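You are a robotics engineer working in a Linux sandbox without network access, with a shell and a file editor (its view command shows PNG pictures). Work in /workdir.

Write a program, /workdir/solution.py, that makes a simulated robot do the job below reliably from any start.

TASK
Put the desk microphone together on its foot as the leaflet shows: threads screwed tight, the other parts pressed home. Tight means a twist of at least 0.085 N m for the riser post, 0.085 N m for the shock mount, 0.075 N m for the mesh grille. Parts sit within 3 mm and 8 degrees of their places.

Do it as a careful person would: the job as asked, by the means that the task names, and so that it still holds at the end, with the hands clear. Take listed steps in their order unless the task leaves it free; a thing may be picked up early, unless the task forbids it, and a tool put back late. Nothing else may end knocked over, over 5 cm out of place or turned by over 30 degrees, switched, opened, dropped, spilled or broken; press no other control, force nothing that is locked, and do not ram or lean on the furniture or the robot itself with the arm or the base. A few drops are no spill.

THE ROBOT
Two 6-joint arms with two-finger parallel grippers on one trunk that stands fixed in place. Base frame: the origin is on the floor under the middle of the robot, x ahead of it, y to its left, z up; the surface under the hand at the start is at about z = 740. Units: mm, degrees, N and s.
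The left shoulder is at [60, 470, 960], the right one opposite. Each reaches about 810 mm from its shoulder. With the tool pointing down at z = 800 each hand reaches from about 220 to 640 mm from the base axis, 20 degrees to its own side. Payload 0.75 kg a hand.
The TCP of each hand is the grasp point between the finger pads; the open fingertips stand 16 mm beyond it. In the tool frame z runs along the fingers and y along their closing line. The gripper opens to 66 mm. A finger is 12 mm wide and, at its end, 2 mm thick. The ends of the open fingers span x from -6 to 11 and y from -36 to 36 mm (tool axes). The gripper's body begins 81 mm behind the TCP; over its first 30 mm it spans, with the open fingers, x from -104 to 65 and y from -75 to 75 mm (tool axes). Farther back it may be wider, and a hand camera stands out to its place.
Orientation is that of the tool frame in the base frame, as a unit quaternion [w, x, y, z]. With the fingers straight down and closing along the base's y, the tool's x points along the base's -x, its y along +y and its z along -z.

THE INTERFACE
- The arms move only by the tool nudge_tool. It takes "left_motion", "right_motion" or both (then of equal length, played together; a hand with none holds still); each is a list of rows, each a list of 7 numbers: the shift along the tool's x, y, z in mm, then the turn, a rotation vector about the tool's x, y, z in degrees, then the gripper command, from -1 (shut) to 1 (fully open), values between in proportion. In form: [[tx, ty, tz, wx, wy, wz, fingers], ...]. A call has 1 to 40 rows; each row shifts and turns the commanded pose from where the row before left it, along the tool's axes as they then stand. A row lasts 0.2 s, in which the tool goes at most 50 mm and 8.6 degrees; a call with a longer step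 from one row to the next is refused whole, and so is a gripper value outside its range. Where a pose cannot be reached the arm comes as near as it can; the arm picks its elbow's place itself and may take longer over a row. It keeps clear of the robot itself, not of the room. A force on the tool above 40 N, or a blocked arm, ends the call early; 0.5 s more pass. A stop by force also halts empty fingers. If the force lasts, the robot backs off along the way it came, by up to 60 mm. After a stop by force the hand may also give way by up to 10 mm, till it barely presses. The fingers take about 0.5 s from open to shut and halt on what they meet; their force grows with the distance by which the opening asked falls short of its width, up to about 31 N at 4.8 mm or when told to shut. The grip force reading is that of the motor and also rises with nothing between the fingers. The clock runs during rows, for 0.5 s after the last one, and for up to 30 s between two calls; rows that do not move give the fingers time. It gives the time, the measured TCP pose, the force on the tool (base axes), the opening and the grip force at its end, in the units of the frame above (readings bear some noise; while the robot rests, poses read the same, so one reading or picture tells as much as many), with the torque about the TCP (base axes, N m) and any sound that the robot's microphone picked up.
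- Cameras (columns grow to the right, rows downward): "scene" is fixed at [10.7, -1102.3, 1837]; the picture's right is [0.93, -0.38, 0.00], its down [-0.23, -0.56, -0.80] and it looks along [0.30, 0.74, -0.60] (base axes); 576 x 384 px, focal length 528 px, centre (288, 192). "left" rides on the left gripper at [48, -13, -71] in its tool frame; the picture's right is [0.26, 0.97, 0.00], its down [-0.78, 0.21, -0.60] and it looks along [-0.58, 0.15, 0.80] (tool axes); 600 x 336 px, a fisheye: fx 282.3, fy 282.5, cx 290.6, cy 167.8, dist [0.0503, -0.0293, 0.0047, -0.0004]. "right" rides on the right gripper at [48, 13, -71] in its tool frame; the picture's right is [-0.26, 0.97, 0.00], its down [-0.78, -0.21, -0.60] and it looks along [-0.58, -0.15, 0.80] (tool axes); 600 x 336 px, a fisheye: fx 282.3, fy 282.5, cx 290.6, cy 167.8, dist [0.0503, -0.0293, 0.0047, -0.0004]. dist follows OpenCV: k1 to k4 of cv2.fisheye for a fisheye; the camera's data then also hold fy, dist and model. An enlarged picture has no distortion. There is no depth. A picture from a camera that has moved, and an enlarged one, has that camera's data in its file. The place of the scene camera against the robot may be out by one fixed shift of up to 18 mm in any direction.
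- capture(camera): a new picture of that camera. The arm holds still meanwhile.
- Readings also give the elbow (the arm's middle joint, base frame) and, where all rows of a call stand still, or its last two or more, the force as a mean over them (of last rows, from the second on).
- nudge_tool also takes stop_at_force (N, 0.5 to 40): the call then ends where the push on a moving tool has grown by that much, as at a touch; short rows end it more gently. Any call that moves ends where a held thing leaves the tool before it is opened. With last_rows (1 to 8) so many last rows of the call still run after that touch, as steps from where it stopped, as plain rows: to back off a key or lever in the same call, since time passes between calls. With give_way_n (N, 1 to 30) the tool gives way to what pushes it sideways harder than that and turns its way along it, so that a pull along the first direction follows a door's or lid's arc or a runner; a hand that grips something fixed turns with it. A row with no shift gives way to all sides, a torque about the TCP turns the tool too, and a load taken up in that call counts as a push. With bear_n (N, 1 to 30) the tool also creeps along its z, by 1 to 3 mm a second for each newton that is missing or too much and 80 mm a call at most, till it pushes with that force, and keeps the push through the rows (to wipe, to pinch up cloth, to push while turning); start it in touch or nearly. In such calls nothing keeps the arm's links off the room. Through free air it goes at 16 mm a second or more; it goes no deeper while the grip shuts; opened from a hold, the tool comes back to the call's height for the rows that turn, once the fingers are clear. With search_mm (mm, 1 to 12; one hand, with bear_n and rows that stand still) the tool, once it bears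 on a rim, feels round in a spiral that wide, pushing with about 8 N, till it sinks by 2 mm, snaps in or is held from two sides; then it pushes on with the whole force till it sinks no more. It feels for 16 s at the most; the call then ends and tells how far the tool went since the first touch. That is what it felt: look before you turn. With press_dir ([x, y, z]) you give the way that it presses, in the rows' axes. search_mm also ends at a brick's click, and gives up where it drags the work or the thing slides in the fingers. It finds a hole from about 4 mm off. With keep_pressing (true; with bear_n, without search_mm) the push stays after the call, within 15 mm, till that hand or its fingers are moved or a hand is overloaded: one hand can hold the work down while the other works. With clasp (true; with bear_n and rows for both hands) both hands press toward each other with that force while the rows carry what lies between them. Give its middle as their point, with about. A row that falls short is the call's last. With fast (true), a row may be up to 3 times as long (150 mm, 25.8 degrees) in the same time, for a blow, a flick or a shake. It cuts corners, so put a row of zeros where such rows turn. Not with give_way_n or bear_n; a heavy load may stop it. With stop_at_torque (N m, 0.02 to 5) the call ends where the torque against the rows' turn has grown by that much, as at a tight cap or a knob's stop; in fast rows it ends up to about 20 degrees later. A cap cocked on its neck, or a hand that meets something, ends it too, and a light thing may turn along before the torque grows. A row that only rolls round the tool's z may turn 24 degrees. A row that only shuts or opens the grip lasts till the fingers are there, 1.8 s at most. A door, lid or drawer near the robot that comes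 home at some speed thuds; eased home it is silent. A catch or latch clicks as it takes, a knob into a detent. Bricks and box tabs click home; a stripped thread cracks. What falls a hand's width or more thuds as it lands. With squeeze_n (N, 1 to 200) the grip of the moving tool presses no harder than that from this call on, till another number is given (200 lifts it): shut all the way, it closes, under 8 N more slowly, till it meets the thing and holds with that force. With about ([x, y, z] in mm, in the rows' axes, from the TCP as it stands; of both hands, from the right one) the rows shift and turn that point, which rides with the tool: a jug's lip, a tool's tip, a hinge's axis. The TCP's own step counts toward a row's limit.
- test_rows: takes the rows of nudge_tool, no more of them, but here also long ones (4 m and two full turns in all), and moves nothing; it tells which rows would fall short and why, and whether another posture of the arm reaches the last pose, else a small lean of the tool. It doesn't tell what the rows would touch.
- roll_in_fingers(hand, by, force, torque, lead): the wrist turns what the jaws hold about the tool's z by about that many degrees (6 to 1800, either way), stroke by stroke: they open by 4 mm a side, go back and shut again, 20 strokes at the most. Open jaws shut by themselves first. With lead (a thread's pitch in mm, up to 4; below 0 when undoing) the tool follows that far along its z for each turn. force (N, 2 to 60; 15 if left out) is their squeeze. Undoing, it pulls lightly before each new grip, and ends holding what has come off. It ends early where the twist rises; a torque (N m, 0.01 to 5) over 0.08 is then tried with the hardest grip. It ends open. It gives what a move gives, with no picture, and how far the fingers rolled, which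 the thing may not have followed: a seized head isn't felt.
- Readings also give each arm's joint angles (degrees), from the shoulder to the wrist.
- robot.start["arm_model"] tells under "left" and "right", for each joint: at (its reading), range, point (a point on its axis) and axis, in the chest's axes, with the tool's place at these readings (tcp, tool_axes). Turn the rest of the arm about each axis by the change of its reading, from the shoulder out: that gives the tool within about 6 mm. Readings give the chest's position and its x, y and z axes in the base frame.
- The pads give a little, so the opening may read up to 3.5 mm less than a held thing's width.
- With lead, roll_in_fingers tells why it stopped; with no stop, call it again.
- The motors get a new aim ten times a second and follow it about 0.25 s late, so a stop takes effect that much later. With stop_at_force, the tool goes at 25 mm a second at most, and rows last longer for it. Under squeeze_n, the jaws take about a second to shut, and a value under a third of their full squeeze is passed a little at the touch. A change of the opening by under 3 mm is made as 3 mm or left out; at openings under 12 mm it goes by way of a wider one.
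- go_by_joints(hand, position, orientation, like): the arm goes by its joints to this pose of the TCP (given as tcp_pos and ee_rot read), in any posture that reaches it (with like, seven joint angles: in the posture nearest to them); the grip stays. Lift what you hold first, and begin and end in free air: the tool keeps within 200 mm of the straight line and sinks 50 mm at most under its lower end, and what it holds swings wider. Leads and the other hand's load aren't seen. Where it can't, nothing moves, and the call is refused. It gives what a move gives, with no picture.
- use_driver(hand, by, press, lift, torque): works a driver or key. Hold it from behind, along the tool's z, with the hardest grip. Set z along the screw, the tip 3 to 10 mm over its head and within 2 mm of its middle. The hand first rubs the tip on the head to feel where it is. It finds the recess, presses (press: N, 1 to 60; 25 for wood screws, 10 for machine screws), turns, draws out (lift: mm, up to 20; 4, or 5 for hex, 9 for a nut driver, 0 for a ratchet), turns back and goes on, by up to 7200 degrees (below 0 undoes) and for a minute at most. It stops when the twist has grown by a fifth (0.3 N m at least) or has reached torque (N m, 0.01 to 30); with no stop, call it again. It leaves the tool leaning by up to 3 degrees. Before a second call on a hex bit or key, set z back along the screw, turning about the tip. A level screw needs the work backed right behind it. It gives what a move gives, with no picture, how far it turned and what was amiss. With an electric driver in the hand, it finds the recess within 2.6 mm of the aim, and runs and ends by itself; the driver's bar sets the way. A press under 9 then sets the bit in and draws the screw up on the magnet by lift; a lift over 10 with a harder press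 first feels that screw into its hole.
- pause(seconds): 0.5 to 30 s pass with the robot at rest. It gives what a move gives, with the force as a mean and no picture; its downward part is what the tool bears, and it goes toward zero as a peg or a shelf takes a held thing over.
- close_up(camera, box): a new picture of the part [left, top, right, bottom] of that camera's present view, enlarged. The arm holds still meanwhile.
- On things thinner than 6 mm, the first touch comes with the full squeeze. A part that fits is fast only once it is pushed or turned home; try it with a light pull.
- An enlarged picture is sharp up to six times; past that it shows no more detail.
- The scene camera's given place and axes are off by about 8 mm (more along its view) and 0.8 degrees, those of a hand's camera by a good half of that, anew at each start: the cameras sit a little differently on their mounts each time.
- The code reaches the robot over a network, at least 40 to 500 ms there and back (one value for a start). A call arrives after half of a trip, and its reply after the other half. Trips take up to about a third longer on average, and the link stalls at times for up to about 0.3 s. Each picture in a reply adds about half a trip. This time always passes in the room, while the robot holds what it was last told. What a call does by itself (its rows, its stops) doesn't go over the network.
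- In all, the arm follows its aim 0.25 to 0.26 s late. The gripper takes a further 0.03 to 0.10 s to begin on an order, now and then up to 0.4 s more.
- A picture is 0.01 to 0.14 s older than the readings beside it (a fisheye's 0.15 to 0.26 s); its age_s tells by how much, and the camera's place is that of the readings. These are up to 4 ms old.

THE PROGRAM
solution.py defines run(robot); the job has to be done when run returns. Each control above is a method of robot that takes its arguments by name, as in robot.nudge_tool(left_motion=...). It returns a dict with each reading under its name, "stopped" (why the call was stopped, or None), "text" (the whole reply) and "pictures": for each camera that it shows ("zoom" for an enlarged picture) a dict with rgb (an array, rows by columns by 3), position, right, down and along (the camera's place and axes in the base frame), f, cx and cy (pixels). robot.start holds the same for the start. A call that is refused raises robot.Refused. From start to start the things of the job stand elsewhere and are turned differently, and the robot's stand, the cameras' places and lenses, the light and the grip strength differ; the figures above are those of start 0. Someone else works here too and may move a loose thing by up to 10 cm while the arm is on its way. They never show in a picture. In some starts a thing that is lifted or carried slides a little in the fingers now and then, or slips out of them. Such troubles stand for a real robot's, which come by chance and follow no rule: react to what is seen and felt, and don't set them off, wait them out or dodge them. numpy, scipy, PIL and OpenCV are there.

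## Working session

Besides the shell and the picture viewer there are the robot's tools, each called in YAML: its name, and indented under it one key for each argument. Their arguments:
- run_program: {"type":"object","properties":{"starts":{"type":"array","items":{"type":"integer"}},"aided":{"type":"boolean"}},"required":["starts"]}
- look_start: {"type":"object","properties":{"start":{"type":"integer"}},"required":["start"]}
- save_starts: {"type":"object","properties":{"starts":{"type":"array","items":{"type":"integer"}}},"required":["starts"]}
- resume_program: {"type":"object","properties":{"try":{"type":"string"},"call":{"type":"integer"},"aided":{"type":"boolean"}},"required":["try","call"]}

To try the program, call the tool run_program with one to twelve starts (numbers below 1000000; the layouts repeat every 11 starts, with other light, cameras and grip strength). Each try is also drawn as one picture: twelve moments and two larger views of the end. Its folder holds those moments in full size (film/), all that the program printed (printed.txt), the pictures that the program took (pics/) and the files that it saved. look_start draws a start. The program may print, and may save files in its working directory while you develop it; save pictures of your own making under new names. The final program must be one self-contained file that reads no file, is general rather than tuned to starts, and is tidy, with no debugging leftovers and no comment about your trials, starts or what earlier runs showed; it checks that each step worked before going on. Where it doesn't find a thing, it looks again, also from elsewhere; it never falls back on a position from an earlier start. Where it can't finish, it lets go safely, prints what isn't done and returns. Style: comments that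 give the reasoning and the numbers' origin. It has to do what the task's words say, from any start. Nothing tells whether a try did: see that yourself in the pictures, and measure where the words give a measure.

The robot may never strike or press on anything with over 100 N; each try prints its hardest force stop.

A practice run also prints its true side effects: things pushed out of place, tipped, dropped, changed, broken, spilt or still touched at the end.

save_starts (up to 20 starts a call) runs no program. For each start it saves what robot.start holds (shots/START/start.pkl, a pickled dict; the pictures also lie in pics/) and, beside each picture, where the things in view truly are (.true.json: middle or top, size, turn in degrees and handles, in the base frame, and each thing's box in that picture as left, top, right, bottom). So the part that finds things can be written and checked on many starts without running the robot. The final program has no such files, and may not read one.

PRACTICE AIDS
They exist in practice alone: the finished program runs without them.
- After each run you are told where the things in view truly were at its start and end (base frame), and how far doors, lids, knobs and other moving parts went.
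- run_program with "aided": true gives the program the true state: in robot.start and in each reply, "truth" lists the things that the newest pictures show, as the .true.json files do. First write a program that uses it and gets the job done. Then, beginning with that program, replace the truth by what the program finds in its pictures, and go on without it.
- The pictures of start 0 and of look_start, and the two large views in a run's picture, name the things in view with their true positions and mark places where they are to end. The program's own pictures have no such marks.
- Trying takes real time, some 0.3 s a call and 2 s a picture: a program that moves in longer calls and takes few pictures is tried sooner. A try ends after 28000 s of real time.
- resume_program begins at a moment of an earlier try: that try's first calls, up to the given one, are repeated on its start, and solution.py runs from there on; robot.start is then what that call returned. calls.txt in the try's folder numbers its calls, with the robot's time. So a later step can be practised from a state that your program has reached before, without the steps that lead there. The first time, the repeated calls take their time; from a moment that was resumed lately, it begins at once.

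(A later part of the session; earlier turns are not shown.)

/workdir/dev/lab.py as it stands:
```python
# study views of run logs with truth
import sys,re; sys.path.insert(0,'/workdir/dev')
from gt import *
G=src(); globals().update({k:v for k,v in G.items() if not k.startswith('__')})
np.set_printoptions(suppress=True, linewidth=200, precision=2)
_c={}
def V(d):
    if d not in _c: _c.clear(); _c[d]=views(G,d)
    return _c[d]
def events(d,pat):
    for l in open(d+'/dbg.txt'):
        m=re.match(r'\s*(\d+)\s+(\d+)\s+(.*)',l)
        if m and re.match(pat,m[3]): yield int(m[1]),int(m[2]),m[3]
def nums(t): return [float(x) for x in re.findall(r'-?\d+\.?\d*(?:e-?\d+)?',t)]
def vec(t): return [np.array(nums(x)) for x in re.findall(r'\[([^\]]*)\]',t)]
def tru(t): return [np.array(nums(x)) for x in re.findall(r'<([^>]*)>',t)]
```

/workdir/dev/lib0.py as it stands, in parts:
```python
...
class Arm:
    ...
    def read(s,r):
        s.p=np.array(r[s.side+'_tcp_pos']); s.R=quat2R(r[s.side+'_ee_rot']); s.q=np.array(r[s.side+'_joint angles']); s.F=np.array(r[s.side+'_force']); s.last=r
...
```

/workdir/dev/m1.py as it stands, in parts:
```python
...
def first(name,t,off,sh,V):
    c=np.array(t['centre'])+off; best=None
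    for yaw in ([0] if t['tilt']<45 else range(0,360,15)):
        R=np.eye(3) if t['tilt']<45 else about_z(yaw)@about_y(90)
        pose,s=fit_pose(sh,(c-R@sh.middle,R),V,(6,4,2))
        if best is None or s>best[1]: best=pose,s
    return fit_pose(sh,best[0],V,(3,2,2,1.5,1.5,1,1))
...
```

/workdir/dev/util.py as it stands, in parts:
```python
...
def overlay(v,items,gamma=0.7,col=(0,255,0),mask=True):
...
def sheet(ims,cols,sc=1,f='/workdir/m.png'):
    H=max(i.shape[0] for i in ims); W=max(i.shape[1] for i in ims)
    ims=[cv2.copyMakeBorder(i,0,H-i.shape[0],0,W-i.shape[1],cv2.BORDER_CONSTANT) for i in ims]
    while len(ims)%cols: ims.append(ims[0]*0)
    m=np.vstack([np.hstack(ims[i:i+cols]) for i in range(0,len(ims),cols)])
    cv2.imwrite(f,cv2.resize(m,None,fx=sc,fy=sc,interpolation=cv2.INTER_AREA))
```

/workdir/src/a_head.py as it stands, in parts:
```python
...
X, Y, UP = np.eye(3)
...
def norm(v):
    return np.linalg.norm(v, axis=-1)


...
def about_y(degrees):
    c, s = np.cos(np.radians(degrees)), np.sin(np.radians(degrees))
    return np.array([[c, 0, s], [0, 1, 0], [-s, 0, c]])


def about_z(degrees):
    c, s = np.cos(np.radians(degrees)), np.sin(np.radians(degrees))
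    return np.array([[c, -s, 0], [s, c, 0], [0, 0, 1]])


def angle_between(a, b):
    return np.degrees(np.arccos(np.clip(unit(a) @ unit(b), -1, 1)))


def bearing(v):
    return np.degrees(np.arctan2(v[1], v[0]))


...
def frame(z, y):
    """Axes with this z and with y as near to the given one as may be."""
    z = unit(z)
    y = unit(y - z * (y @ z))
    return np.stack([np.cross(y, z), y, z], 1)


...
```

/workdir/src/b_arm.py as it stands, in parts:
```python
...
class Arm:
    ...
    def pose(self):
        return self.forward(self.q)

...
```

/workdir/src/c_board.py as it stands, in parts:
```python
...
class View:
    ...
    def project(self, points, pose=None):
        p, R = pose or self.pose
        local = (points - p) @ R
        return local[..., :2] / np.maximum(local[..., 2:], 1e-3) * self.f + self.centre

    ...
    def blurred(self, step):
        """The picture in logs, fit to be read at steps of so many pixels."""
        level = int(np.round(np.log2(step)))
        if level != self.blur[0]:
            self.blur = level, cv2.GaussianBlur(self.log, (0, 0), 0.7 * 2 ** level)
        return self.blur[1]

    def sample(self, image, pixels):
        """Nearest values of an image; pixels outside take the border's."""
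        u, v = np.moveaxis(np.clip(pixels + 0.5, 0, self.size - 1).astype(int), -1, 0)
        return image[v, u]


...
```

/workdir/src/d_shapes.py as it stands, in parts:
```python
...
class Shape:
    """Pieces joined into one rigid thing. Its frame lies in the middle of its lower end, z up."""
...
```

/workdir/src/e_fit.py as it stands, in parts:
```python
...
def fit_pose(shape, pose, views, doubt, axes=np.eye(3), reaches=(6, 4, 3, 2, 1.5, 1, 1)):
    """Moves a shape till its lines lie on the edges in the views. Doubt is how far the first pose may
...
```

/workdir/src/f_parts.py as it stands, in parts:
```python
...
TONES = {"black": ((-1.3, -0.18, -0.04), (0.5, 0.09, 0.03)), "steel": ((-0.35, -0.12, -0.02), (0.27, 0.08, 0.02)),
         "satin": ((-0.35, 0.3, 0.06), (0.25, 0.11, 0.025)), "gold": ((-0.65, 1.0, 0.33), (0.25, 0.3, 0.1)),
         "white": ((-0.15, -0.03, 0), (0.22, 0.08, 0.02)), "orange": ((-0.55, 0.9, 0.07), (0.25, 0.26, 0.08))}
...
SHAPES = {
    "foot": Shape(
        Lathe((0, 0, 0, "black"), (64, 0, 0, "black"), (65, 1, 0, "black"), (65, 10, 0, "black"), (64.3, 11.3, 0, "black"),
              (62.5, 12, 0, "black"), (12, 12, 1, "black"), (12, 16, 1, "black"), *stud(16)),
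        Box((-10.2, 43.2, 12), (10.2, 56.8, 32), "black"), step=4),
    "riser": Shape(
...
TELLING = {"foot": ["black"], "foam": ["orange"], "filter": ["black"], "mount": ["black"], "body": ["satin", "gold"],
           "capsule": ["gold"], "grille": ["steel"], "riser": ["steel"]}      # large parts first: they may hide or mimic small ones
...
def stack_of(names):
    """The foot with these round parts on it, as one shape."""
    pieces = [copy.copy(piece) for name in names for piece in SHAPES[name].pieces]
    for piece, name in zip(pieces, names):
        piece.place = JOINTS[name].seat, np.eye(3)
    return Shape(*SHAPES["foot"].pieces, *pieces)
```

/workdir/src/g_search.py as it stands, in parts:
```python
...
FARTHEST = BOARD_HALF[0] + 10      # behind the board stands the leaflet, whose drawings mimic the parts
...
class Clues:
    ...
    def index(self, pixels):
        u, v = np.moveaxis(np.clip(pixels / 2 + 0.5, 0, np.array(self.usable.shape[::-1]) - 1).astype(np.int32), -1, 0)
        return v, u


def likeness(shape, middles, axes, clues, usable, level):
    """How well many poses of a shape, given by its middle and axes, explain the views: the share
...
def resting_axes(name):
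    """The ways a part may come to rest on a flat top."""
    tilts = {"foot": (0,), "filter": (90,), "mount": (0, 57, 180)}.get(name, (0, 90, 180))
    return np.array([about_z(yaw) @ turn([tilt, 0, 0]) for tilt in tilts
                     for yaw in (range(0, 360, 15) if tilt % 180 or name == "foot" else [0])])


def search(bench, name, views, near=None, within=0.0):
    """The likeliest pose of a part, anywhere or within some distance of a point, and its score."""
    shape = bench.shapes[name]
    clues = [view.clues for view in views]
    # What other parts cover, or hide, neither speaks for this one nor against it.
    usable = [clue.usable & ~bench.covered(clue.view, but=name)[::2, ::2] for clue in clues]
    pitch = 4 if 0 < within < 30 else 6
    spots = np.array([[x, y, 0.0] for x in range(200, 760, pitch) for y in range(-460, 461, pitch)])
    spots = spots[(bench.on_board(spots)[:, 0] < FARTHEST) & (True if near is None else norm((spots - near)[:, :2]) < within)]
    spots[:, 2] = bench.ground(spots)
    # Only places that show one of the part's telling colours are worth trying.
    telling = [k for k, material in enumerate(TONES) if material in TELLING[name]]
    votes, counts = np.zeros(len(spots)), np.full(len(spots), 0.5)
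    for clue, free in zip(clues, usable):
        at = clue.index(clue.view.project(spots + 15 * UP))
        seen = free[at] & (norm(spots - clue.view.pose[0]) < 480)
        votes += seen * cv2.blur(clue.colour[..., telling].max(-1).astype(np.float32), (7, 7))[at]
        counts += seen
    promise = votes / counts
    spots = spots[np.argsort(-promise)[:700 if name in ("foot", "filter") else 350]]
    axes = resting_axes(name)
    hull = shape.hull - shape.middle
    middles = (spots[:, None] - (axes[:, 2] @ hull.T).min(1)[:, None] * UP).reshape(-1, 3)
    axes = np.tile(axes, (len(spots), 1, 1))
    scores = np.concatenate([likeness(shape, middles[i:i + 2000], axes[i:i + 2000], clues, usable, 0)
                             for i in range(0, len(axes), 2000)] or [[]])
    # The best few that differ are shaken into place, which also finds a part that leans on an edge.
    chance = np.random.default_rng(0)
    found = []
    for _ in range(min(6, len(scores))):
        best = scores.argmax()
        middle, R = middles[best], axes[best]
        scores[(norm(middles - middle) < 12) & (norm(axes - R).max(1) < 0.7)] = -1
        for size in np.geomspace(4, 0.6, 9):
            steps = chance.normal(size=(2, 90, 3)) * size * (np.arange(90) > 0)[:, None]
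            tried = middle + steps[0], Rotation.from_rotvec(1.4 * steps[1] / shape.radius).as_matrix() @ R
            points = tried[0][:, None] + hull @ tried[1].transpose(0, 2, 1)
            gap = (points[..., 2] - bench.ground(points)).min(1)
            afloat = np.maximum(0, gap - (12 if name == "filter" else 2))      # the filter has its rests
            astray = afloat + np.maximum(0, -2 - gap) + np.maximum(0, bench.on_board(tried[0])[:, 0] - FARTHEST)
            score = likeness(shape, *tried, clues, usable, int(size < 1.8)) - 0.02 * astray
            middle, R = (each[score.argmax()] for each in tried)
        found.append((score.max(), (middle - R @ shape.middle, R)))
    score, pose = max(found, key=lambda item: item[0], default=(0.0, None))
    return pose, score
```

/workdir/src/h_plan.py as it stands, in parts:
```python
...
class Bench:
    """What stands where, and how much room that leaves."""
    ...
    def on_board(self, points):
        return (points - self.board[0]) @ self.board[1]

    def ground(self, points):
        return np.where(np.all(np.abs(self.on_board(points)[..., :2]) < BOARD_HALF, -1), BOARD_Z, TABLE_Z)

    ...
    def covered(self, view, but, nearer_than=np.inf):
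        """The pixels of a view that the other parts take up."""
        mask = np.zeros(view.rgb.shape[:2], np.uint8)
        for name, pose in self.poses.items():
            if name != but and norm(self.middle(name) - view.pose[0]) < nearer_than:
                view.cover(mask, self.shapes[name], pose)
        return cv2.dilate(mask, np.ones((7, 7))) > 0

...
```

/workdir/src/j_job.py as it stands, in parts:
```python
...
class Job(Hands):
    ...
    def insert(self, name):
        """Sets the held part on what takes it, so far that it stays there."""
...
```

View /workdir/m.png

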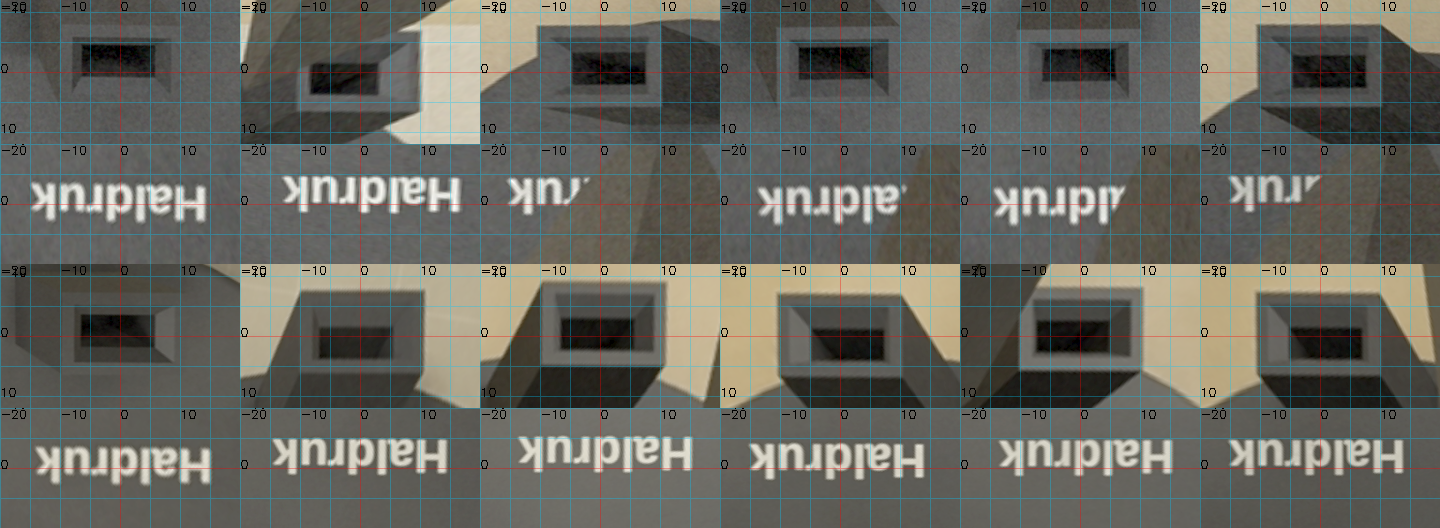

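```bash
cd /workdir; cat > dev/mkset.py <<'E'
# collects study views (pairs) with truth from runs into a test set
exec(open('/workdir/dev/lab.py').read())
import os
out=pickle.load(open('dev/set.pkl','rb')) if os.path.exists('dev/set.pkl') else []
for d in sys.argv[1:]:
    out=[o for o in out if o['d']!=d]
    st=sorted(glob.glob(d+'/state_*'),key=lambda f:int(f.split('state_')[1].split('_')[0]))
    if not st: continue
    A,J,i,k,hold,board,poses,T,start,kw=pickle.load(open(st[0],'rb')); tones={a['side']:a['tone'] for a in A}
    off=np.r_[board[0][:2]-T['beige project board']['centre'][:2],0]; fitted=[]
    E=list(events(d,'study|check|TROUBLE'))
    for j,(c,n,t) in enumerate(E):
        w=t.split()
        if w[0]=='check' and not (j+1<len(E) and E[j+1][2].startswith('TROUBLE') and E[j+1][0]==c): fitted.append(w[1])
        if w[0]=='study' and tru(t): out.append(dict(d=d,n=n,k=int(w[2]),name=w[1],score=float(w[3]),sup=float(w[4]),p=vec(t)[0],z=vec(t)[1],T=tru(t)[0],off=off,board=board,tones=tones,fitted=list(fitted)))
pickle.dump(out,open('dev/set.pkl','wb')); print(len(out),collections.Counter(o['name'] for o in out))
E
python3 dev/mkset.py runs/023_start11 runs/023_start14 runs/023_start20 runs/023_start21
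cat >> dev/lab.py <<'E'
def case(o):
    W=V(o['d'])[o['n']-o['k']:o['n']]; b=Bench(o['board']); b.shapes['foot']=stack_of([n for n in o['fitted'] if SHAPES[n].round])
    c=o['T'][:3]+o['off']
    for v in W: v.arm.tone=o['tones'][v.arm.side]; v.distance=norm(c-v.pose[0])
    return b,W,c
def cases(*names): return [o for o in pickle.load(open('/workdir/dev/set.pkl','rb')) if o['name'] in names]
E
python3 - <<'E'
exec(open('/workdir/dev/lab.py').read())
ims=[]
for o in cases('riser','grille'):
    b,W,c=case(o); P=o['p'],frame(o['z'],np.array([.3,.5,.7]))
    print(o['d'][-2:],o['n'],o['name'],o['score'],o['sup'],o['T'],o['z'])
    if o['sup']<0.47:
      for v in W: ims.append(cv2.resize(overlay(v,[(SHAPES[o['name']],P)]),(256,256),interpolation=cv2.INTER_AREA)); cv2.putText(ims[-1],o['d'][-2:]+' %d'%o['n'],(3,15),0,0.5,(0,0,255))
sheet(ims,6)
E
```

```text
87 Counter({'foot': 45, 'riser': 15, 'grille': 11, 'body': 7, 'mount': 3, 'capsule': 3, 'foam': 3})
11 35 riser 0.64 0.53 [ 427. -117.  755.  122.   76.] [0.97 0.04 0.23]
11 39 riser 0.81 0.41 [ 452. -333.  766.  -64.    0.] [-0.  0.  1.]
11 102 grille 1.12 0.52 [546.  -8. 770. 106. 101.] [ 0.82  0.54 -0.19]
11 106 grille 0.83 0.43 [ 455. -330.  760.   30.   90.] [-0.51  0.86  0.08]
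11 110 grille 1.17 0.58 [ 456. -318.  765.  152.  166.] [-0.24 -0.06 -0.97]
11 114 grille 0.84 0.41 [ 454. -331.  760. -164.   90.] [-0.37  0.93  0.07]
11 118 grille 1.1 0.59 [ 455. -341.  765.  -37.  166.] [ 0.25  0.01 -0.97]
11 136 grille 0.85 0.46 [ 448. -333.  760.   15.   90.] [-0.28  0.96 -0.02]
11 140 grille 1.16 0.37 [ 439. -340.  766.  -27.    0.] [-0.02 -0.02  1.  ]
14 32 grille 1.12 0.58 [ 334.   19.  760. -156.   90.] [ 0.43 -0.9   0.01]
14 39 riser 0.78 0.52 [512. 343. 758. -91.  90.] [ 1.   -0.01 -0.01]
14 43 riser 0.79 0.5 [ 354.  182.  750. -136.   90.] [ 0.69 -0.72  0.  ]
14 48 riser 0.68 0.4 [325. 163. 750.  43.  90.] [-0.67  0.74 -0.03]
14 52 riser 0.86 0.59 [312. 225. 766.  75. 180.] [-0.  0. -1.]
14 56 riser 0.85 0.5 [312. 225. 766.  75. 180.] [ 0.    0.01 -1.  ]
14 60 riser 0.62 0.37 [ 465. -301.  750.   14.   90.] [ 0.25 -0.97  0.  ]
14 64 riser 0.84 0.4 [ 441. -332.  766.  -78.    0.] [0.01 0.   1.  ]
20 32 riser 0.73 0.34 [ 481.   56.  758. -172.   90.] [ 0.12 -0.99  0.01]
20 45 riser 0.89 0.5 [ 341. -167.  766.  117.    0.] [0. 0. 1.]
21 41 riser 0.8 0.37 [489. 131. 758. 111.  90.] [ 0.93  0.36 -0.02]
21 45 riser 0.75 0.41 [339. 215. 750.  74.  90.] [-0.96  0.27  0.  ]
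21 53 riser 0.72 0.57 [338. 213. 750. 151.  90.] [-0.47 -0.88 -0.  ]
21 57 riser 0.81 0.4 [414. 326. 766.  60.   0.] [-0. -0.  1.]
21 120 grille 0.9 0.33 [ 522. -170.  768.  -92.   90.] [-0.03 -0.09  1.  ]
21 125 grille 1.04 0.57 [ 525. -175.  768.  -75.   90.] [-0.96 -0.28 -0.01]
21 129 grille 1.08 0.41 [ 332. -195.  766.  -46.    0.] [ 0.02 -0.02  1.  ]
```

View /workdir/m.png

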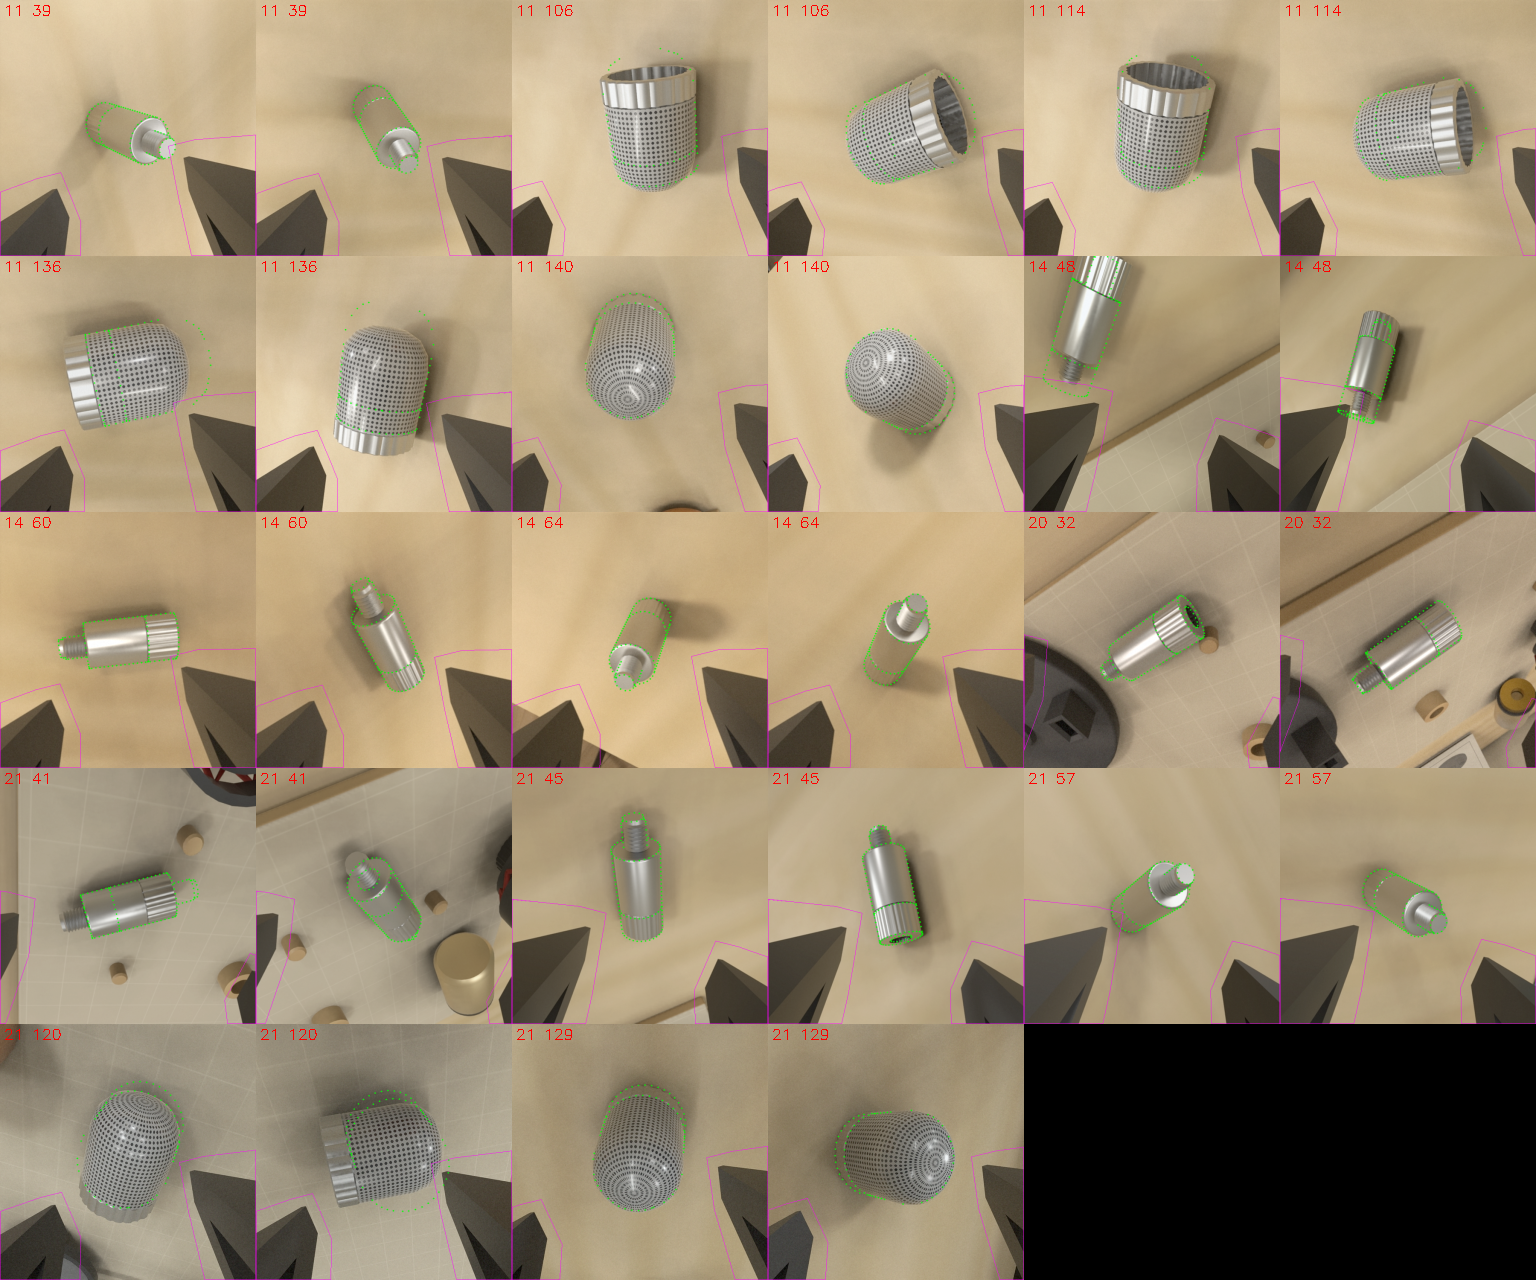

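```bash
cd /workdir; cat dev/ed.py; python3 - <<'E'
import sys; sys.path.insert(0,'dev')
s=open('src/g_search.py').read()
i=s.index('def search(')
s=s[:i]+'''def search(bench, name, views, near=None, within=0.0):
    """The likeliest poses of a part, anywhere or within some distance of a point, each with its score; the best first."""
    shape = bench.shapes[name]
    clues = [view.clues for view in views]
    # What other parts cover, or hide, neither speaks for this one nor against it.
    usable = [clue.usable & ~bench.covered(clue.view, but=name)[::2, ::2] for clue in clues]
    pitch = 4 if 0 < within < 30 else 6
    spots = np.array([[x, y, 0.0] for x in range(200, 760, pitch) for y in range(-460, 461, pitch)])
    spots = spots[(bench.on_board(spots)[:, 0] < FARTHEST) & (True if near is None else norm((spots - near)[:, :2]) < within)]
    spots[:, 2] = bench.ground(spots)
    # Only places that show one of the part's telling colours are worth trying.
    telling = [k for k, material in enumerate(TONES) if material in TELLING[name]]
    votes, counts = np.zeros(len(spots)), np.full(len(spots), 0.5)
    for clue, free in zip(clues, usable):
        at = clue.index(clue.view.project(spots + 15 * UP))
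        seen = free[at] & (norm(spots - clue.view.pose[0]) < 480)
        votes += seen * cv2.blur(clue.colour[..., telling].max(-1).astype(np.float32), (7, 7))[at]
        counts += seen
    promise = votes / counts
    spots = spots[np.argsort(-promise)[:700 if name in ("foot", "filter") else 350]]
    axes = resting_axes(name)
    hull = shape.hull - shape.middle
    middles = (spots[:, None] - (axes[:, 2] @ hull.T).min(1)[:, None] * UP).reshape(-1, 3)
    axes = np.tile(axes, (len(spots), 1, 1))
    scores = np.concatenate([likeness(shape, middles[i:i + 2000], axes[i:i + 2000], clues, usable, 0)
                             for i in range(0, len(axes), 2000)] or [[]])
    chance = np.random.default_rng(0)

    def shaken(middle, R):
        """Shakes a pose into place, which also finds a part that leans on an edge."""
        for size in np.geomspace(4, 0.6, 9):
            steps = chance.normal(size=(2, 90, 3)) * size * (np.arange(90) > 0)[:, None]
            tried = middle + steps[0], Rotation.from_rotvec(1.4 * steps[1] / shape.radius).as_matrix() @ R
            points = tried[0][:, None] + hull @ tried[1].transpose(0, 2, 1)
            gap = (points[..., 2] - bench.ground(points)).min(1)
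            afloat = np.maximum(0, gap - (12 if name == "filter" else 2))      # the filter has its rests
            astray = afloat + np.maximum(0, -2 - gap) + np.maximum(0, bench.on_board(tried[0])[:, 0] - FARTHEST)
            score = likeness(shape, *tried, clues, usable, int(size < 1.8)) - 0.02 * astray
            middle, R = (each[score.argmax()] for each in tried)
        return score.max(), middle, R

    found = []
    for _ in range(min(8, len(scores))):
        best = scores.argmax()
        found.append(shaken(middles[best], axes[best]))
        scores[(norm(middles - middles[best]) < 12) & (norm(axes - axes[best]).max(1) < 0.7)] = -1
    # A round part looks much the same end for end, or slid along itself, so the best two are tried so as well.
    for _, middle, R in sorted(found, key=lambda item: -item[0])[:2 * shape.round]:
        found += [shaken(middle + slid * R[:, 2], R @ about_y(flip)) for flip, slid in ((0, -9), (0, 9), (180, -8), (180, 0), (180, 8))]
    return [((middle - R @ shape.middle, R), score) for score, middle, R in sorted(found, key=lambda item: -item[0])]


def find_socket(shape, pose, views):
    """Turns the foot's pose about its axis till two marks match: the socket's dark slot, and the
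    maker's name in white across from it. The socket itself is black on black, and hardly shows."""
    row = lambda half, ys, z: np.array([[x, y, z] for y in ys for x in np.linspace(-half, half, 9)])
    name, slot = row(13, (-45, -43, -41), 12), row(4.5, (49, 50, 51), 31)
    marks = [(1, name, row(13, (-52, -53, -54), 12), row(13, (-32, -33, -34), 12)),
             (-1, slot, row(8, (44, 44.5, 45), 32), row(8, (55, 55.5, 56), 32))]
    turns = np.array([about_z(yaw) for yaw in range(0, 360, 2)])
    stem = Shape(*(piece for piece in shape.pieces if isinstance(piece, Lathe)))
    scores = np.zeros(len(turns))
    for view, (sign, *patches) in itertools.product(views, marks):
        points = np.einsum("tij,pnj->ptni", turns, np.array(patches))
        pixels = view.project(points @ pose[1].T + pose[0])
        shows = view.free(pixels) & stem.seen(points.reshape(-1, 3), (view.pose[0] - pose[0]) @ pose[1]).reshape(pixels.shape[:-1])
        tones = sign * view.sample(view.blurred(2).mean(-1), pixels)
        contrast = ((tones[0] - tones[1:].max(0)) * shows.all(0)).mean(-1)
        scores += np.clip(contrast, -0.1, 0.6)
    return (pose[0], pose[1] @ turns[scores.argmax()]), scores
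'''
open('src/g_search.py','w').write(s)
E
cat > dev/ts3.py <<'E'
exec(open('/workdir/dev/lab.py').read())
import time
for o in cases(*sys.argv[1:]):
    b,W,c=case(o); n=o['name']; sh=b.shapes[n]; t0=time.time()
    F=search(b,n,W,c+[5,-6,0],20); t1=time.time()
    R=[]
    for P,s in F[:4]:
        Q,u=fit_pose(sh,P,W,(5,5,3,5,5,8)); R.append((s,u,Q))
    s,u,Q=max(R,key=lambda r:r[0]+r[1])
    ex=''
    if n=='foot':
        (p,Rr),sc=find_socket(sh,Q,W); k=sc.argmax(); far=np.abs((np.arange(180)-k+90)%180-90)>10
        Q,u=fit_pose(sh,(p,Rr),W,(2,2,1,1,1,2)); e=lambda R:(bearing(R[:,1])-o['T'][3]+90+180)%360-180
        ex='yawerr %.0f %.1f sc %.2f next %.2f'%(e(Rr),e(Q[1]),sc[k],sc[far].max())
    print(o['d'][-2:],o['n'],n,'old %.2f %.2f'%(o['score'],o['sup']),'new %.2f %.2f'%(s,u),'ang %.0f'%angle_between(Q[1][:,2],o['z']),Q[0]+Q[1]@(sh.height/2*UP)-c,' '.join('%.2f/%.2f/%.0f'%(r[0],r[1],angle_between(r[2][1][:,2],Q[1][:,2])) for r in R) if n!='foot' else ex,'%.1f %.1fs'%(t1-t0,time.time()-t1),flush=True)
E
(python3 dev/ts3.py riser grille > /tmp/a.txt &  python3 dev/ts3.py foot > /tmp/b.txt; wait); cat /tmp/a.txt; cut -c1-120 /tmp/b.txt
```

```text
def sub(f,a,b):
    f='/workdir/'+f; s=open(f).read(); assert s.count(a)==1,(f,a,s.count(a)); open(f,'w').write(s.replace(a,b))
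def between(f,a,b,new):
    f='/workdir/'+f; s=open(f).read(); i=s.index(a); j=s.index(b,i) if b else len(s); open(f,'w').write(s[:i]+new+s[j:])
11 35 riser old 0.64 0.53 new 0.64 0.53 ang 0 [ 1.2  -0.78 -0.01] 0.64/0.53/0 0.64/0.53/0 0.63/0.53/0 0.63/0.53/0 1.0 0.2s
11 39 riser old 0.81 0.41 new 0.81 0.41 ang 0 [ 1.98 -0.26  0.38] 0.81/0.41/0 0.80/0.40/0 0.80/0.41/0 0.66/0.29/144 1.0 0.3s
11 102 grille old 1.12 0.52 new 1.12 0.52 ang 0 [ 0.78  0.54 -1.17] 1.12/0.52/0 1.11/0.52/0 1.11/0.52/0 1.10/0.52/0 1.0 0.3s
11 106 grille old 0.83 0.43 new 1.12 0.58 ang 175 [ 1.75 -0.6  -0.22] 1.12/0.58/0 0.84/0.42/175 0.83/0.42/174 0.83/0.45/174 0.9 0.2s
11 110 grille old 1.17 0.58 new 1.19 0.57 ang 0 [ 2.24 -0.05  0.16] 1.19/0.57/0 1.19/0.57/0 1.19/0.57/0 1.18/0.58/0 0.9 0.2s
11 114 grille old 0.84 0.41 new 0.98 0.57 ang 172 [ 1.72 -1.16 -0.13] 0.98/0.57/0 0.84/0.41/172 0.82/0.43/174 0.82/0.34/151 0.9 0.2s
11 118 grille old 1.10 0.59 new 1.09 0.59 ang 0 [ 1.91 -0.68  0.25] 1.09/0.59/0 1.09/0.59/0 1.09/0.58/0 1.08/0.59/0 0.9 0.3s
11 136 grille old 0.85 0.46 new 0.87 0.47 ang 2 [-0.25  9.34 -0.18] 0.87/0.47/0 0.86/0.35/89 0.85/0.46/2 0.85/0.39/88 0.8 0.2s
11 140 grille old 1.16 0.37 new 1.15 0.37 ang 1 [ 1.94 -0.69 -0.67] 1.15/0.37/0 1.15/0.37/1 1.15/0.37/1 0.82/0.32/60 0.9 0.2s
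14 32 grille old 1.12 0.58 new 1.13 0.59 ang 0 [ 0.54 -1.77 -1.75] 1.13/0.59/0 1.12/0.58/0 1.12/0.59/0 1.12/0.58/0 1.2 0.3s
14 39 riser old 0.78 0.52 new 0.79 0.53 ang 0 [-1.41  0.6  -0.72] 0.79/0.52/0 0.79/0.53/0 0.78/0.53/0 0.78/0.53/0 0.9 0.2s
14 43 riser old 0.79 0.50 new 0.80 0.50 ang 0 [-0.93 -1.6  -0.29] 0.80/0.50/0 0.80/0.50/0 0.80/0.50/0 0.79/0.50/0 1.1 0.2s
14 48 riser old 0.68 0.40 new 0.68 0.49 ang 178 [-1.15 -2.36 -0.25] 0.68/0.38/178 0.68/0.49/0 0.67/0.49/0 0.67/0.36/178 0.9 0.3s
14 52 riser old 0.86 0.59 new 0.88 0.59 ang 0 [-1.25 -2.61 -0.46] 0.88/0.59/0 0.87/0.59/0 0.87/0.59/0 0.86/0.59/0 0.9 0.3s
14 56 riser old 0.85 0.50 new 0.85 0.50 ang 0 [-0.44 -1.76 -0.86] 0.85/0.50/0 0.85/0.50/0 0.84/0.50/0 0.70/0.50/0 1.0 0.2s
14 60 riser old 0.62 0.37 new 0.62 0.36 ang 0 [ 5.47 -0.69 -0.29] 0.62/0.30/177 0.62/0.28/178 0.62/0.30/177 0.62/0.36/0 1.1 0.3s
14 64 riser old 0.84 0.40 new 0.85 0.39 ang 0 [ 5.01 -0.23  0.13] 0.85/0.39/0 0.84/0.39/0 0.84/0.40/0 0.76/0.30/11 0.9 0.2s
20 32 riser old 0.73 0.34 new 0.73 0.36 ang 1 [ 1.23  0.36 -0.7 ] 0.73/0.34/0 0.73/0.34/1 0.73/0.36/0 0.73/0.35/0 0.9 0.2s
20 45 riser old 0.89 0.50 new 0.90 0.50 ang 0 [-1.73  0.52 -1.67] 0.90/0.50/0 0.90/0.50/0 0.89/0.50/0 0.67/0.26/37 0.9 0.3s
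21 41 riser old 0.80 0.37 new 0.80 0.37 ang 0 [10.01  3.28 -1.08] 0.80/0.37/0 0.80/0.37/0 0.80/0.37/0 0.80/0.37/0 1.0 0.2s
21 45 riser old 0.75 0.41 new 0.75 0.41 ang 0 [-1.52 -2.45 -0.54] 0.75/0.41/0 0.75/0.40/0 0.75/0.41/0 0.75/0.40/0 0.9 0.3s
21 53 riser old 0.72 0.57 new 0.75 0.57 ang 0 [-1.5  -2.16 -0.82] 0.75/0.57/0 0.75/0.57/0 0.74/0.57/0 0.74/0.57/0 1.1 0.3s
21 57 riser old 0.81 0.40 new 0.82 0.40 ang 0 [-1.89 -1.21 -0.77] 0.82/0.40/0 0.82/0.39/0 0.82/0.39/0 0.82/0.39/0 1.1 0.3s
21 120 grille old 0.90 0.33 new 0.88 0.52 ang 88 [ 1.05 -0.28 -1.11] 0.90/0.33/88 0.90/0.33/86 0.89/0.32/88 0.88/0.52/0 0.9 0.2s
21 125 grille old 1.04 0.57 new 1.05 0.57 ang 0 [ 0.88 -1.5  -0.6 ] 1.05/0.57/0 1.05/0.56/0 1.05/0.57/0 1.05/0.57/0 0.9 0.2s
21 129 grille old 1.08 0.41 new 1.10 0.42 ang 1 [ 1.09 -2.78 -0.71] 1.10/0.42/0 1.10/0.41/0 1.08/0.41/1 0.82/0.41/63 0.8 0.2s
11 30 foot old 1.07 0.57 new 1.10 0.52 ang 0 [ 0.93 -0.03 -0.55] yawerr 4 2.3 sc 2.04 next 0.49 2.8 1.1s
11 33 foot old 1.21 0.58 new 1.16 0.60 ang 0 [ 1.55 -1.43 -0.03] yawerr 4 2.4 sc 1.65 next 0.39 2.0 1.1s
11 89 foot old 1.17 0.59 new 1.11 0.63 ang 0 [ 1.08 -1.12 56.98] yawerr 1 0.2 sc 0.88 next 0.36 5.5 3.0s
11 92 foot old 1.14 0.67 new 1.13 0.66 ang 0 [ 1.24 -1.54 56.88] yawerr 3 0.9 sc 1.65 next 0.42 5.8 3.0s
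11 122 foot old 1.13 0.58 new 1.10 0.64 ang 0 [ 1.17 -1.4  67.55] yawerr 2 0.8 sc 0.89 next 0.26 6.5 3.3s
11 125 foot old 1.13 0.54 new 1.10 0.60 ang 0 [ 0.5  -1.69 67.32] yawerr 1 0.8 sc 1.34 next 0.23 6.3 2.9s
11 128 foot old 1.18 0.65 new 1.16 0.67 ang 0 [ 1.33 -2.09 67.51] yawerr -1 -0.8 sc 1.55 next 0.39 7.5 2.4s
11 131 foot old 1.14 0.57 new 1.12 0.57 ang 0 [ 1.58 -2.06 67.56] yawerr 1 0.1 sc 1.61 next 0.40 5.8 2.8s
11 134 foot old 1.12 0.58 new 1.10 0.58 ang 0 [ 0.33 -0.99 66.99] yawerr 0 -0.0 sc 2.12 next 0.38 6.0 2.6s
11 157 foot old 1.13 0.65 new 1.10 0.65 ang 0 [ 1.47 -1.92 78.76] yawerr 0 0.3 sc 1.60 next 0.45 8.8 3.4s
14 30 foot old 1.15 0.55 new 1.19 0.51 ang 0 [-0.37 -0.75 -0.7 ] yawerr -3 0.0 sc 2.36 next 0.48 1.8 1.1s
14 37 foot old 1.17 0.60 new 1.18 0.59 ang 0 [-0.42 -1.43  0.02] yawerr 1 1.3 sc 1.53 next 0.25 1.8 0.7s
14 46 foot old 1.16 0.53 new 1.15 0.53 ang 0 [ 0.35 -2.16 -0.74] yawerr 1 0.9 sc 2.06 next 0.37 1.8 0.8s
14 54 foot old 1.17 0.68 new 1.19 0.68 ang 0 [ 0.39 -1.45 -0.33] yawerr 1 0.6 sc 1.48 next 0.38 2.1 0.9s
14 78 foot old 1.17 0.67 new 1.09 0.57 ang 0 [-0.17 -2.2  -0.44] yawerr 1 0.5 sc 2.18 next 0.31 2.1 1.0s
14 97 foot old 1.11 0.42 new 1.02 0.33 ang 1 [ 1.94 -2.77 18.65] yawerr 4 4.6 sc 1.26 next 0.10 2.8 1.4s
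14 100 foot old 1.06 0.41 new 0.95 0.29 ang 1 [ 1.7  -2.53 18.75] yawerr -3 -1.0 sc 1.35 next 0.34 2.8 1.4s
14 103 foot old 1.05 0.56 new 0.96 0.43 ang 0 [ 1.41 -2.5  19.07] yawerr 0 -0.5 sc 1.06 next 0.12 4.0 1.4s
14 105 foot old 1.10 0.35 new 0.99 0.29 ang 0 [ 1.39 -2.89 18.86] yawerr -2 -0.7 sc 2.40 next 0.68 3.1 1.5s
14 108 foot old 1.12 0.44 new 1.00 0.39 ang 1 [ 1.83 -3.44 18.86] yawerr -0 -0.5 sc 1.75 next 0.32 3.1 1.5s
14 111 foot old 1.11 0.45 new 0.98 0.39 ang 1 [ 1.53 -3.51 18.85] yawerr 2 0.1 sc 2.20 next 0.57 3.0 1.5s
20 30 foot old 1.13 0.53 new 1.12 0.52 ang 0 [-0.3   1.6  -0.12] yawerr 0 0.3 sc 1.75 next 0.40 2.8 1.1s
20 37 foot old 1.18 0.58 new 1.19 0.57 ang 0 [-0.01  0.23 -1.15] yawerr -0 -0.1 sc 1.28 next 0.35 2.2 1.0s
20 40 foot old 1.10 0.46 new 1.13 0.45 ang 0 [-0.88 -0.54 -0.94] yawerr -1 0.0 sc 1.64 next 0.34 2.7 1.0s
20 43 foot old 1.16 0.59 new 1.19 0.59 ang 0 [ 0.19 -0.06 -0.93] yawerr -1 -0.9 sc 1.20 next 0.25 2.2 1.0s
20 52 foot old 1.09 0.59 new 1.11 0.55 ang 1 [-0.4   0.28 -1.17] yawerr -4 -1.3 sc 0.93 next 0.16 3.0 1.0s
20 75 foot old 1.05 0.53 new 1.04 0.45 ang 0 [ 0.03  0.26 -0.44] yawerr -9 -9.1 sc 0.91 next 0.10 2.3 1.0s
20 98 foot old 1.07 0.54 new 1.01 0.52 ang 0 [-0.28  0.11 -0.85] yawerr 1 -0.3 sc 1.07 next 0.22 2.3 1.1s
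20 121 foot old 1.08 0.49 new 1.07 0.48 ang 1 [-0.77 -0.27 -1.03] yawerr -2 -0.5 sc 1.53 next 0.25 2.7 1.1s
21 30 foot old 1.14 0.57 new 1.13 0.57 ang 0 [-0.24 -0.83  0.06] yawerr 2 1.5 sc 1.64 next 0.36 2.8 1.1s
21 33 foot old 1.12 0.56 new 1.13 0.56 ang 1 [-0.36 -2.51 -0.67] yawerr 1 0.7 sc 1.73 next 0.45 2.0 1.0s
21 36 foot old 1.20 0.69 new 1.21 0.51 ang 0 [-0.65 -1.88 -0.69] yawerr -3 -3.5 sc 1.48 next 0.35 2.2 1.0s
21 39 foot old 1.10 0.51 new 1.11 0.53 ang 1 [-0.74 -2.76 -0.45] yawerr 3 1.3 sc 1.80 next 0.31 1.9 0.9s
21 48 foot old 1.17 0.64 new 1.17 0.52 ang 0 [-0.56 -2.23 -0.68] yawerr 1 0.8 sc 1.40 next 0.15 2.2 1.0s
21 51 foot old 1.10 0.57 new 1.06 0.58 ang 0 [-0.48 -2.09 -0.8 ] yawerr 1 0.9 sc 1.23 next 0.35 2.2 1.0s
21 77 foot old 1.17 0.52 new 1.01 0.42 ang 0 [ 0.25 -2.29 18.29] yawerr -2 -0.4 sc 0.97 next 0.39 2.6 1.5s
21 94 foot old 1.15 0.49 new 1.14 0.52 ang 0 [ 0.66 -2.26 31.72] yawerr 1 0.8 sc 2.13 next 0.33 4.3 2.4s
21 123 foot old 1.19 0.40 new 1.15 0.42 ang 0 [-0.49 -2.19 66.76] yawerr 1 1.6 sc 1.65 next 0.51 6.5 3.0s
21 145 foot old 1.17 0.56 new 1.14 0.57 ang 0 [-0.42 -2.31 77.74] yawerr 1 0.2 sc 1.67 next 0.49 7.3 3.1s
21 153 foot old 1.05 0.57 new 1.00 0.56 ang 0 [-5.43 -1.46 78.53] yawerr -1 -0.5 sc 1.57 next 0.37 9.3 3.0s
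21 155 foot old 1.07 0.57 new 1.03 0.55 ang 0 [-5.62 -1.42 78.4 ] yawerr -4 -3.4 sc 1.53 next 0.45 8.6 3.5s
21 158 foot old 1.10 0.59 new 1.03 0.59 ang 0 [-5.24 -1.42 78.29] yawerr -0 0.1 sc 1.69 next 0.15 7.8 3.6s
21 161 foot old 1.11 0.61 new 1.08 0.55 ang 0 [-5.   -1.61 77.91] yawerr 4 3.5 sc 1.20 next 0.10 7.8 3.5s
21 164 foot old 1.08 0.60 new 1.09 0.58 ang 0 [-5.29 -1.55 78.18] yawerr 1 0.5 sc 1.69 next 0.14 7.5 3.6s
21 167 foot old 1.06 0.62 new 1.05 0.60 ang 0 [-5.15 -1.57 78.13] yawerr 0 0.4 sc 1.71 next 0.18 7.4 3.6s
```

```bash
cd /workdir; cat > dev/ts4.py <<'E'
exec(open('/workdir/dev/lab.py').read())
import time
for o in cases(*sys.argv[1:]):
    b,W,c=case(o); n=o['name']; sh=b.shapes[n]; t0=time.time()
    F=search(b,n,W,c+[5,-6,0],20); t1=time.time()
    clues=[v.clues for v in W]; us=[k.usable for k in clues]
    R=[]; D=[]
    for (p,Rr),s in F:
        m=p+Rr@sh.middle
        if s>F[0][1]-0.15 and all(angle_between(Rr[:,2],z)>20 and angle_between(-Rr[:,2],z)>20 for z in D):
            D.append(Rr[:,2])
            for flip,sl in itertools.product((0,180),(-12,-6,0,6,12)):
                A=Rr@about_y(flip); Q,u=fit_pose(sh,(m+sl*Rr[:,2]-A@sh.middle,A),W,(5,5,3,5,5,8))
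                l=likeness(sh,(Q[0]+Q[1]@sh.middle)[None],Q[1][None],clues,us,1)[0]
                R.append((l,u,Q))
    R.sort(key=lambda r:-r[0]*0.5-r[1]); s,u,Q=R[0]
    O=[r for r in R if norm(r[2][0]-Q[0])>4][:2]
    print(o['d'][-2:],o['n'],n,'old %.2f %.2f'%(o['score'],o['sup']),'new %.2f %.2f'%(s,u),'ang %.0f'%angle_between(Q[1][:,2],o['z']),Q[0]+Q[1]@(sh.height/2*UP)-c,' '.join('%.2f/%.2f/%.0f'%(r[0],r[1],angle_between(r[2][1][:,2],Q[1][:,2])) for r in O),'%.1f %.1fs'%(t1-t0,time.time()-t1),flush=True)
E
(python3 dev/ts4.py riser > /tmp/a.txt &  python3 dev/ts4.py grille body capsule > /tmp/b.txt; wait); cat /tmp/a.txt /tmp/b.txt
```

```text
11 35 riser old 0.64 0.53 new 0.58 0.53 ang 0 [ 1.2  -0.78 -0.01] 0.55/0.37/180 0.52/0.37/178 1.4 1.0s
11 39 riser old 0.81 0.41 new 0.82 0.41 ang 0 [ 1.98 -0.26  0.38] 0.66/0.32/180 0.66/0.31/180 1.4 2.0s
14 39 riser old 0.78 0.52 new 0.77 0.52 ang 0 [-1.41  0.6  -0.73] 0.65/0.38/179 0.64/0.38/179 1.3 2.0s
14 43 riser old 0.79 0.50 new 0.75 0.50 ang 0 [-0.95 -1.6  -0.26] 0.56/0.37/178 0.63/0.32/180 1.2 1.1s
14 48 riser old 0.68 0.40 new 0.65 0.50 ang 178 [-0.98 -2.36 -0.08] 0.63/0.38/178 0.59/0.36/179 1.4 2.2s
14 52 riser old 0.86 0.59 new 0.87 0.59 ang 0 [-1.25 -2.61 -0.46] 0.63/0.40/180 0.63/0.39/180 1.3 0.8s
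14 56 riser old 0.85 0.50 new 0.84 0.50 ang 0 [-0.44 -1.76 -0.86] 0.63/0.34/180 0.62/0.34/179 1.3 0.9s
14 60 riser old 0.62 0.37 new 0.63 0.37 ang 0 [ 5.46 -0.66 -0.27] 0.59/0.30/177 0.42/0.25/179 1.2 1.0s
14 64 riser old 0.84 0.40 new 0.84 0.39 ang 0 [ 5.01 -0.23  0.13] 0.74/0.34/180 0.74/0.33/180 1.2 2.1s
20 32 riser old 0.73 0.34 new 0.70 0.34 ang 0 [1.04 0.38 0.28] 0.60/0.34/179 0.55/0.32/177 1.0 0.7s
20 45 riser old 0.89 0.50 new 0.90 0.50 ang 0 [-1.73  0.52 -1.67] 0.75/0.42/180 0.74/0.42/180 1.1 1.0s
21 41 riser old 0.80 0.37 new 0.73 0.44 ang 179 [-1.18 -1.06 -0.95] 0.78/0.37/179 0.57/0.29/178 1.3 1.0s
21 45 riser old 0.75 0.41 new 0.73 0.41 ang 0 [-1.51 -2.44 -0.55] 0.61/0.27/179 0.57/0.27/178 1.3 1.1s
21 53 riser old 0.72 0.57 new 0.65 0.57 ang 0 [-1.5  -2.16 -0.82] 0.62/0.39/179 0.64/0.37/180 1.4 0.8s
21 57 riser old 0.81 0.40 new 0.82 0.40 ang 0 [-1.89 -1.21 -0.77] 0.69/0.31/180 0.68/0.31/180 0.9 0.6s
11 65 body old 1.14 0.70 new 1.14 0.70 ang 0 [-0.41  0.33 -0.68] 0.70/0.41/180 0.78/0.37/1 1.5 1.0s
11 69 body old 1.05 0.68 new 1.04 0.68 ang 0 [-0.78 -0.66 -0.55] 0.62/0.39/179 0.67/0.33/1 1.3 1.0s
11 73 body old 1.23 0.74 new 1.23 0.74 ang 0 [-1.53 -0.38  0.11] 0.81/0.44/178 0.81/0.44/178 1.3 1.0s
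11 81 capsule old 1.11 0.73 new 1.10 0.73 ang 0 [-0.48 -0.51  0.16] 0.66/0.43/179 0.66/0.43/179 1.5 1.1s
11 102 grille old 1.12 0.52 new 1.11 0.52 ang 0 [ 0.78  0.54 -1.17] 0.90/0.39/173 0.68/0.49/1 1.1 0.8s
11 106 grille old 0.83 0.43 new 1.11 0.58 ang 175 [ 1.75 -0.6  -0.22] 0.70/0.55/179 0.76/0.46/179 1.4 0.9s
11 110 grille old 1.17 0.58 new 1.12 0.57 ang 0 [ 2.24 -0.05  0.16] 0.85/0.39/179 0.89/0.36/176 1.4 0.9s
11 114 grille old 0.84 0.41 new 0.95 0.57 ang 172 [ 1.72 -1.16 -0.13] 0.74/0.53/179 0.80/0.46/177 1.3 1.0s
11 118 grille old 1.10 0.59 new 1.09 0.59 ang 0 [ 1.91 -0.68  0.25] 0.92/0.37/175 0.85/0.37/177 1.4 0.9s
11 136 grille old 0.85 0.46 new 0.75 0.51 ang 2 [ 2.56 -1.05 -0.22] 0.78/0.47/0 0.84/0.35/89 1.2 1.9s
11 140 grille old 1.16 0.37 new 1.04 0.39 ang 1 [ 1.79 -0.45  0.43] 0.79/0.45/180 0.80/0.45/178 1.2 0.8s
14 32 grille old 1.12 0.58 new 1.10 0.59 ang 0 [ 0.54 -1.77 -1.75] 0.83/0.51/179 0.68/0.52/1 1.2 0.8s
21 87 body old 1.05 0.61 new 1.03 0.61 ang 0 [-0.86 -0.58  0.29] 0.64/0.35/179 0.61/0.34/179 1.1 0.8s
21 91 body old 1.01 0.47 new 1.00 0.47 ang 0 [-1.49 -0.42 -0.86] 0.79/0.27/5 0.57/0.27/178 1.3 1.0s
21 96 body old 1.01 0.67 new 1.00 0.67 ang 0 [-1.52 -1.07 -0.72] 0.64/0.41/179 0.62/0.38/179 1.3 1.0s
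21 100 body old 1.20 0.65 new 1.20 0.65 ang 0 [-1.4  -1.    0.35] 0.79/0.37/178 0.79/0.37/178 1.3 0.9s
21 108 capsule old 1.04 0.73 new 1.03 0.73 ang 0 [ 0.99 -1.13 -0.14] 0.60/0.47/179 0.54/0.35/4 1.3 1.1s
21 112 capsule old 1.17 0.75 new 1.16 0.75 ang 0 [ 1.2  -2.66  0.78] 0.67/0.45/179 0.67/0.45/179 1.2 1.0s
21 120 grille old 0.90 0.33 new 0.87 0.52 ang 88 [ 1.05 -0.28 -1.11] 0.66/0.53/174 0.70/0.43/175 0.9 2.0s
21 125 grille old 1.04 0.57 new 1.01 0.57 ang 0 [ 0.88 -1.5  -0.6 ] 0.70/0.52/179 0.78/0.46/179 0.8 0.6s
21 129 grille old 1.08 0.41 new 1.09 0.42 ang 1 [ 1.09 -2.78 -0.71] 0.79/0.53/180 0.84/0.49/178 1.0 0.8s
```

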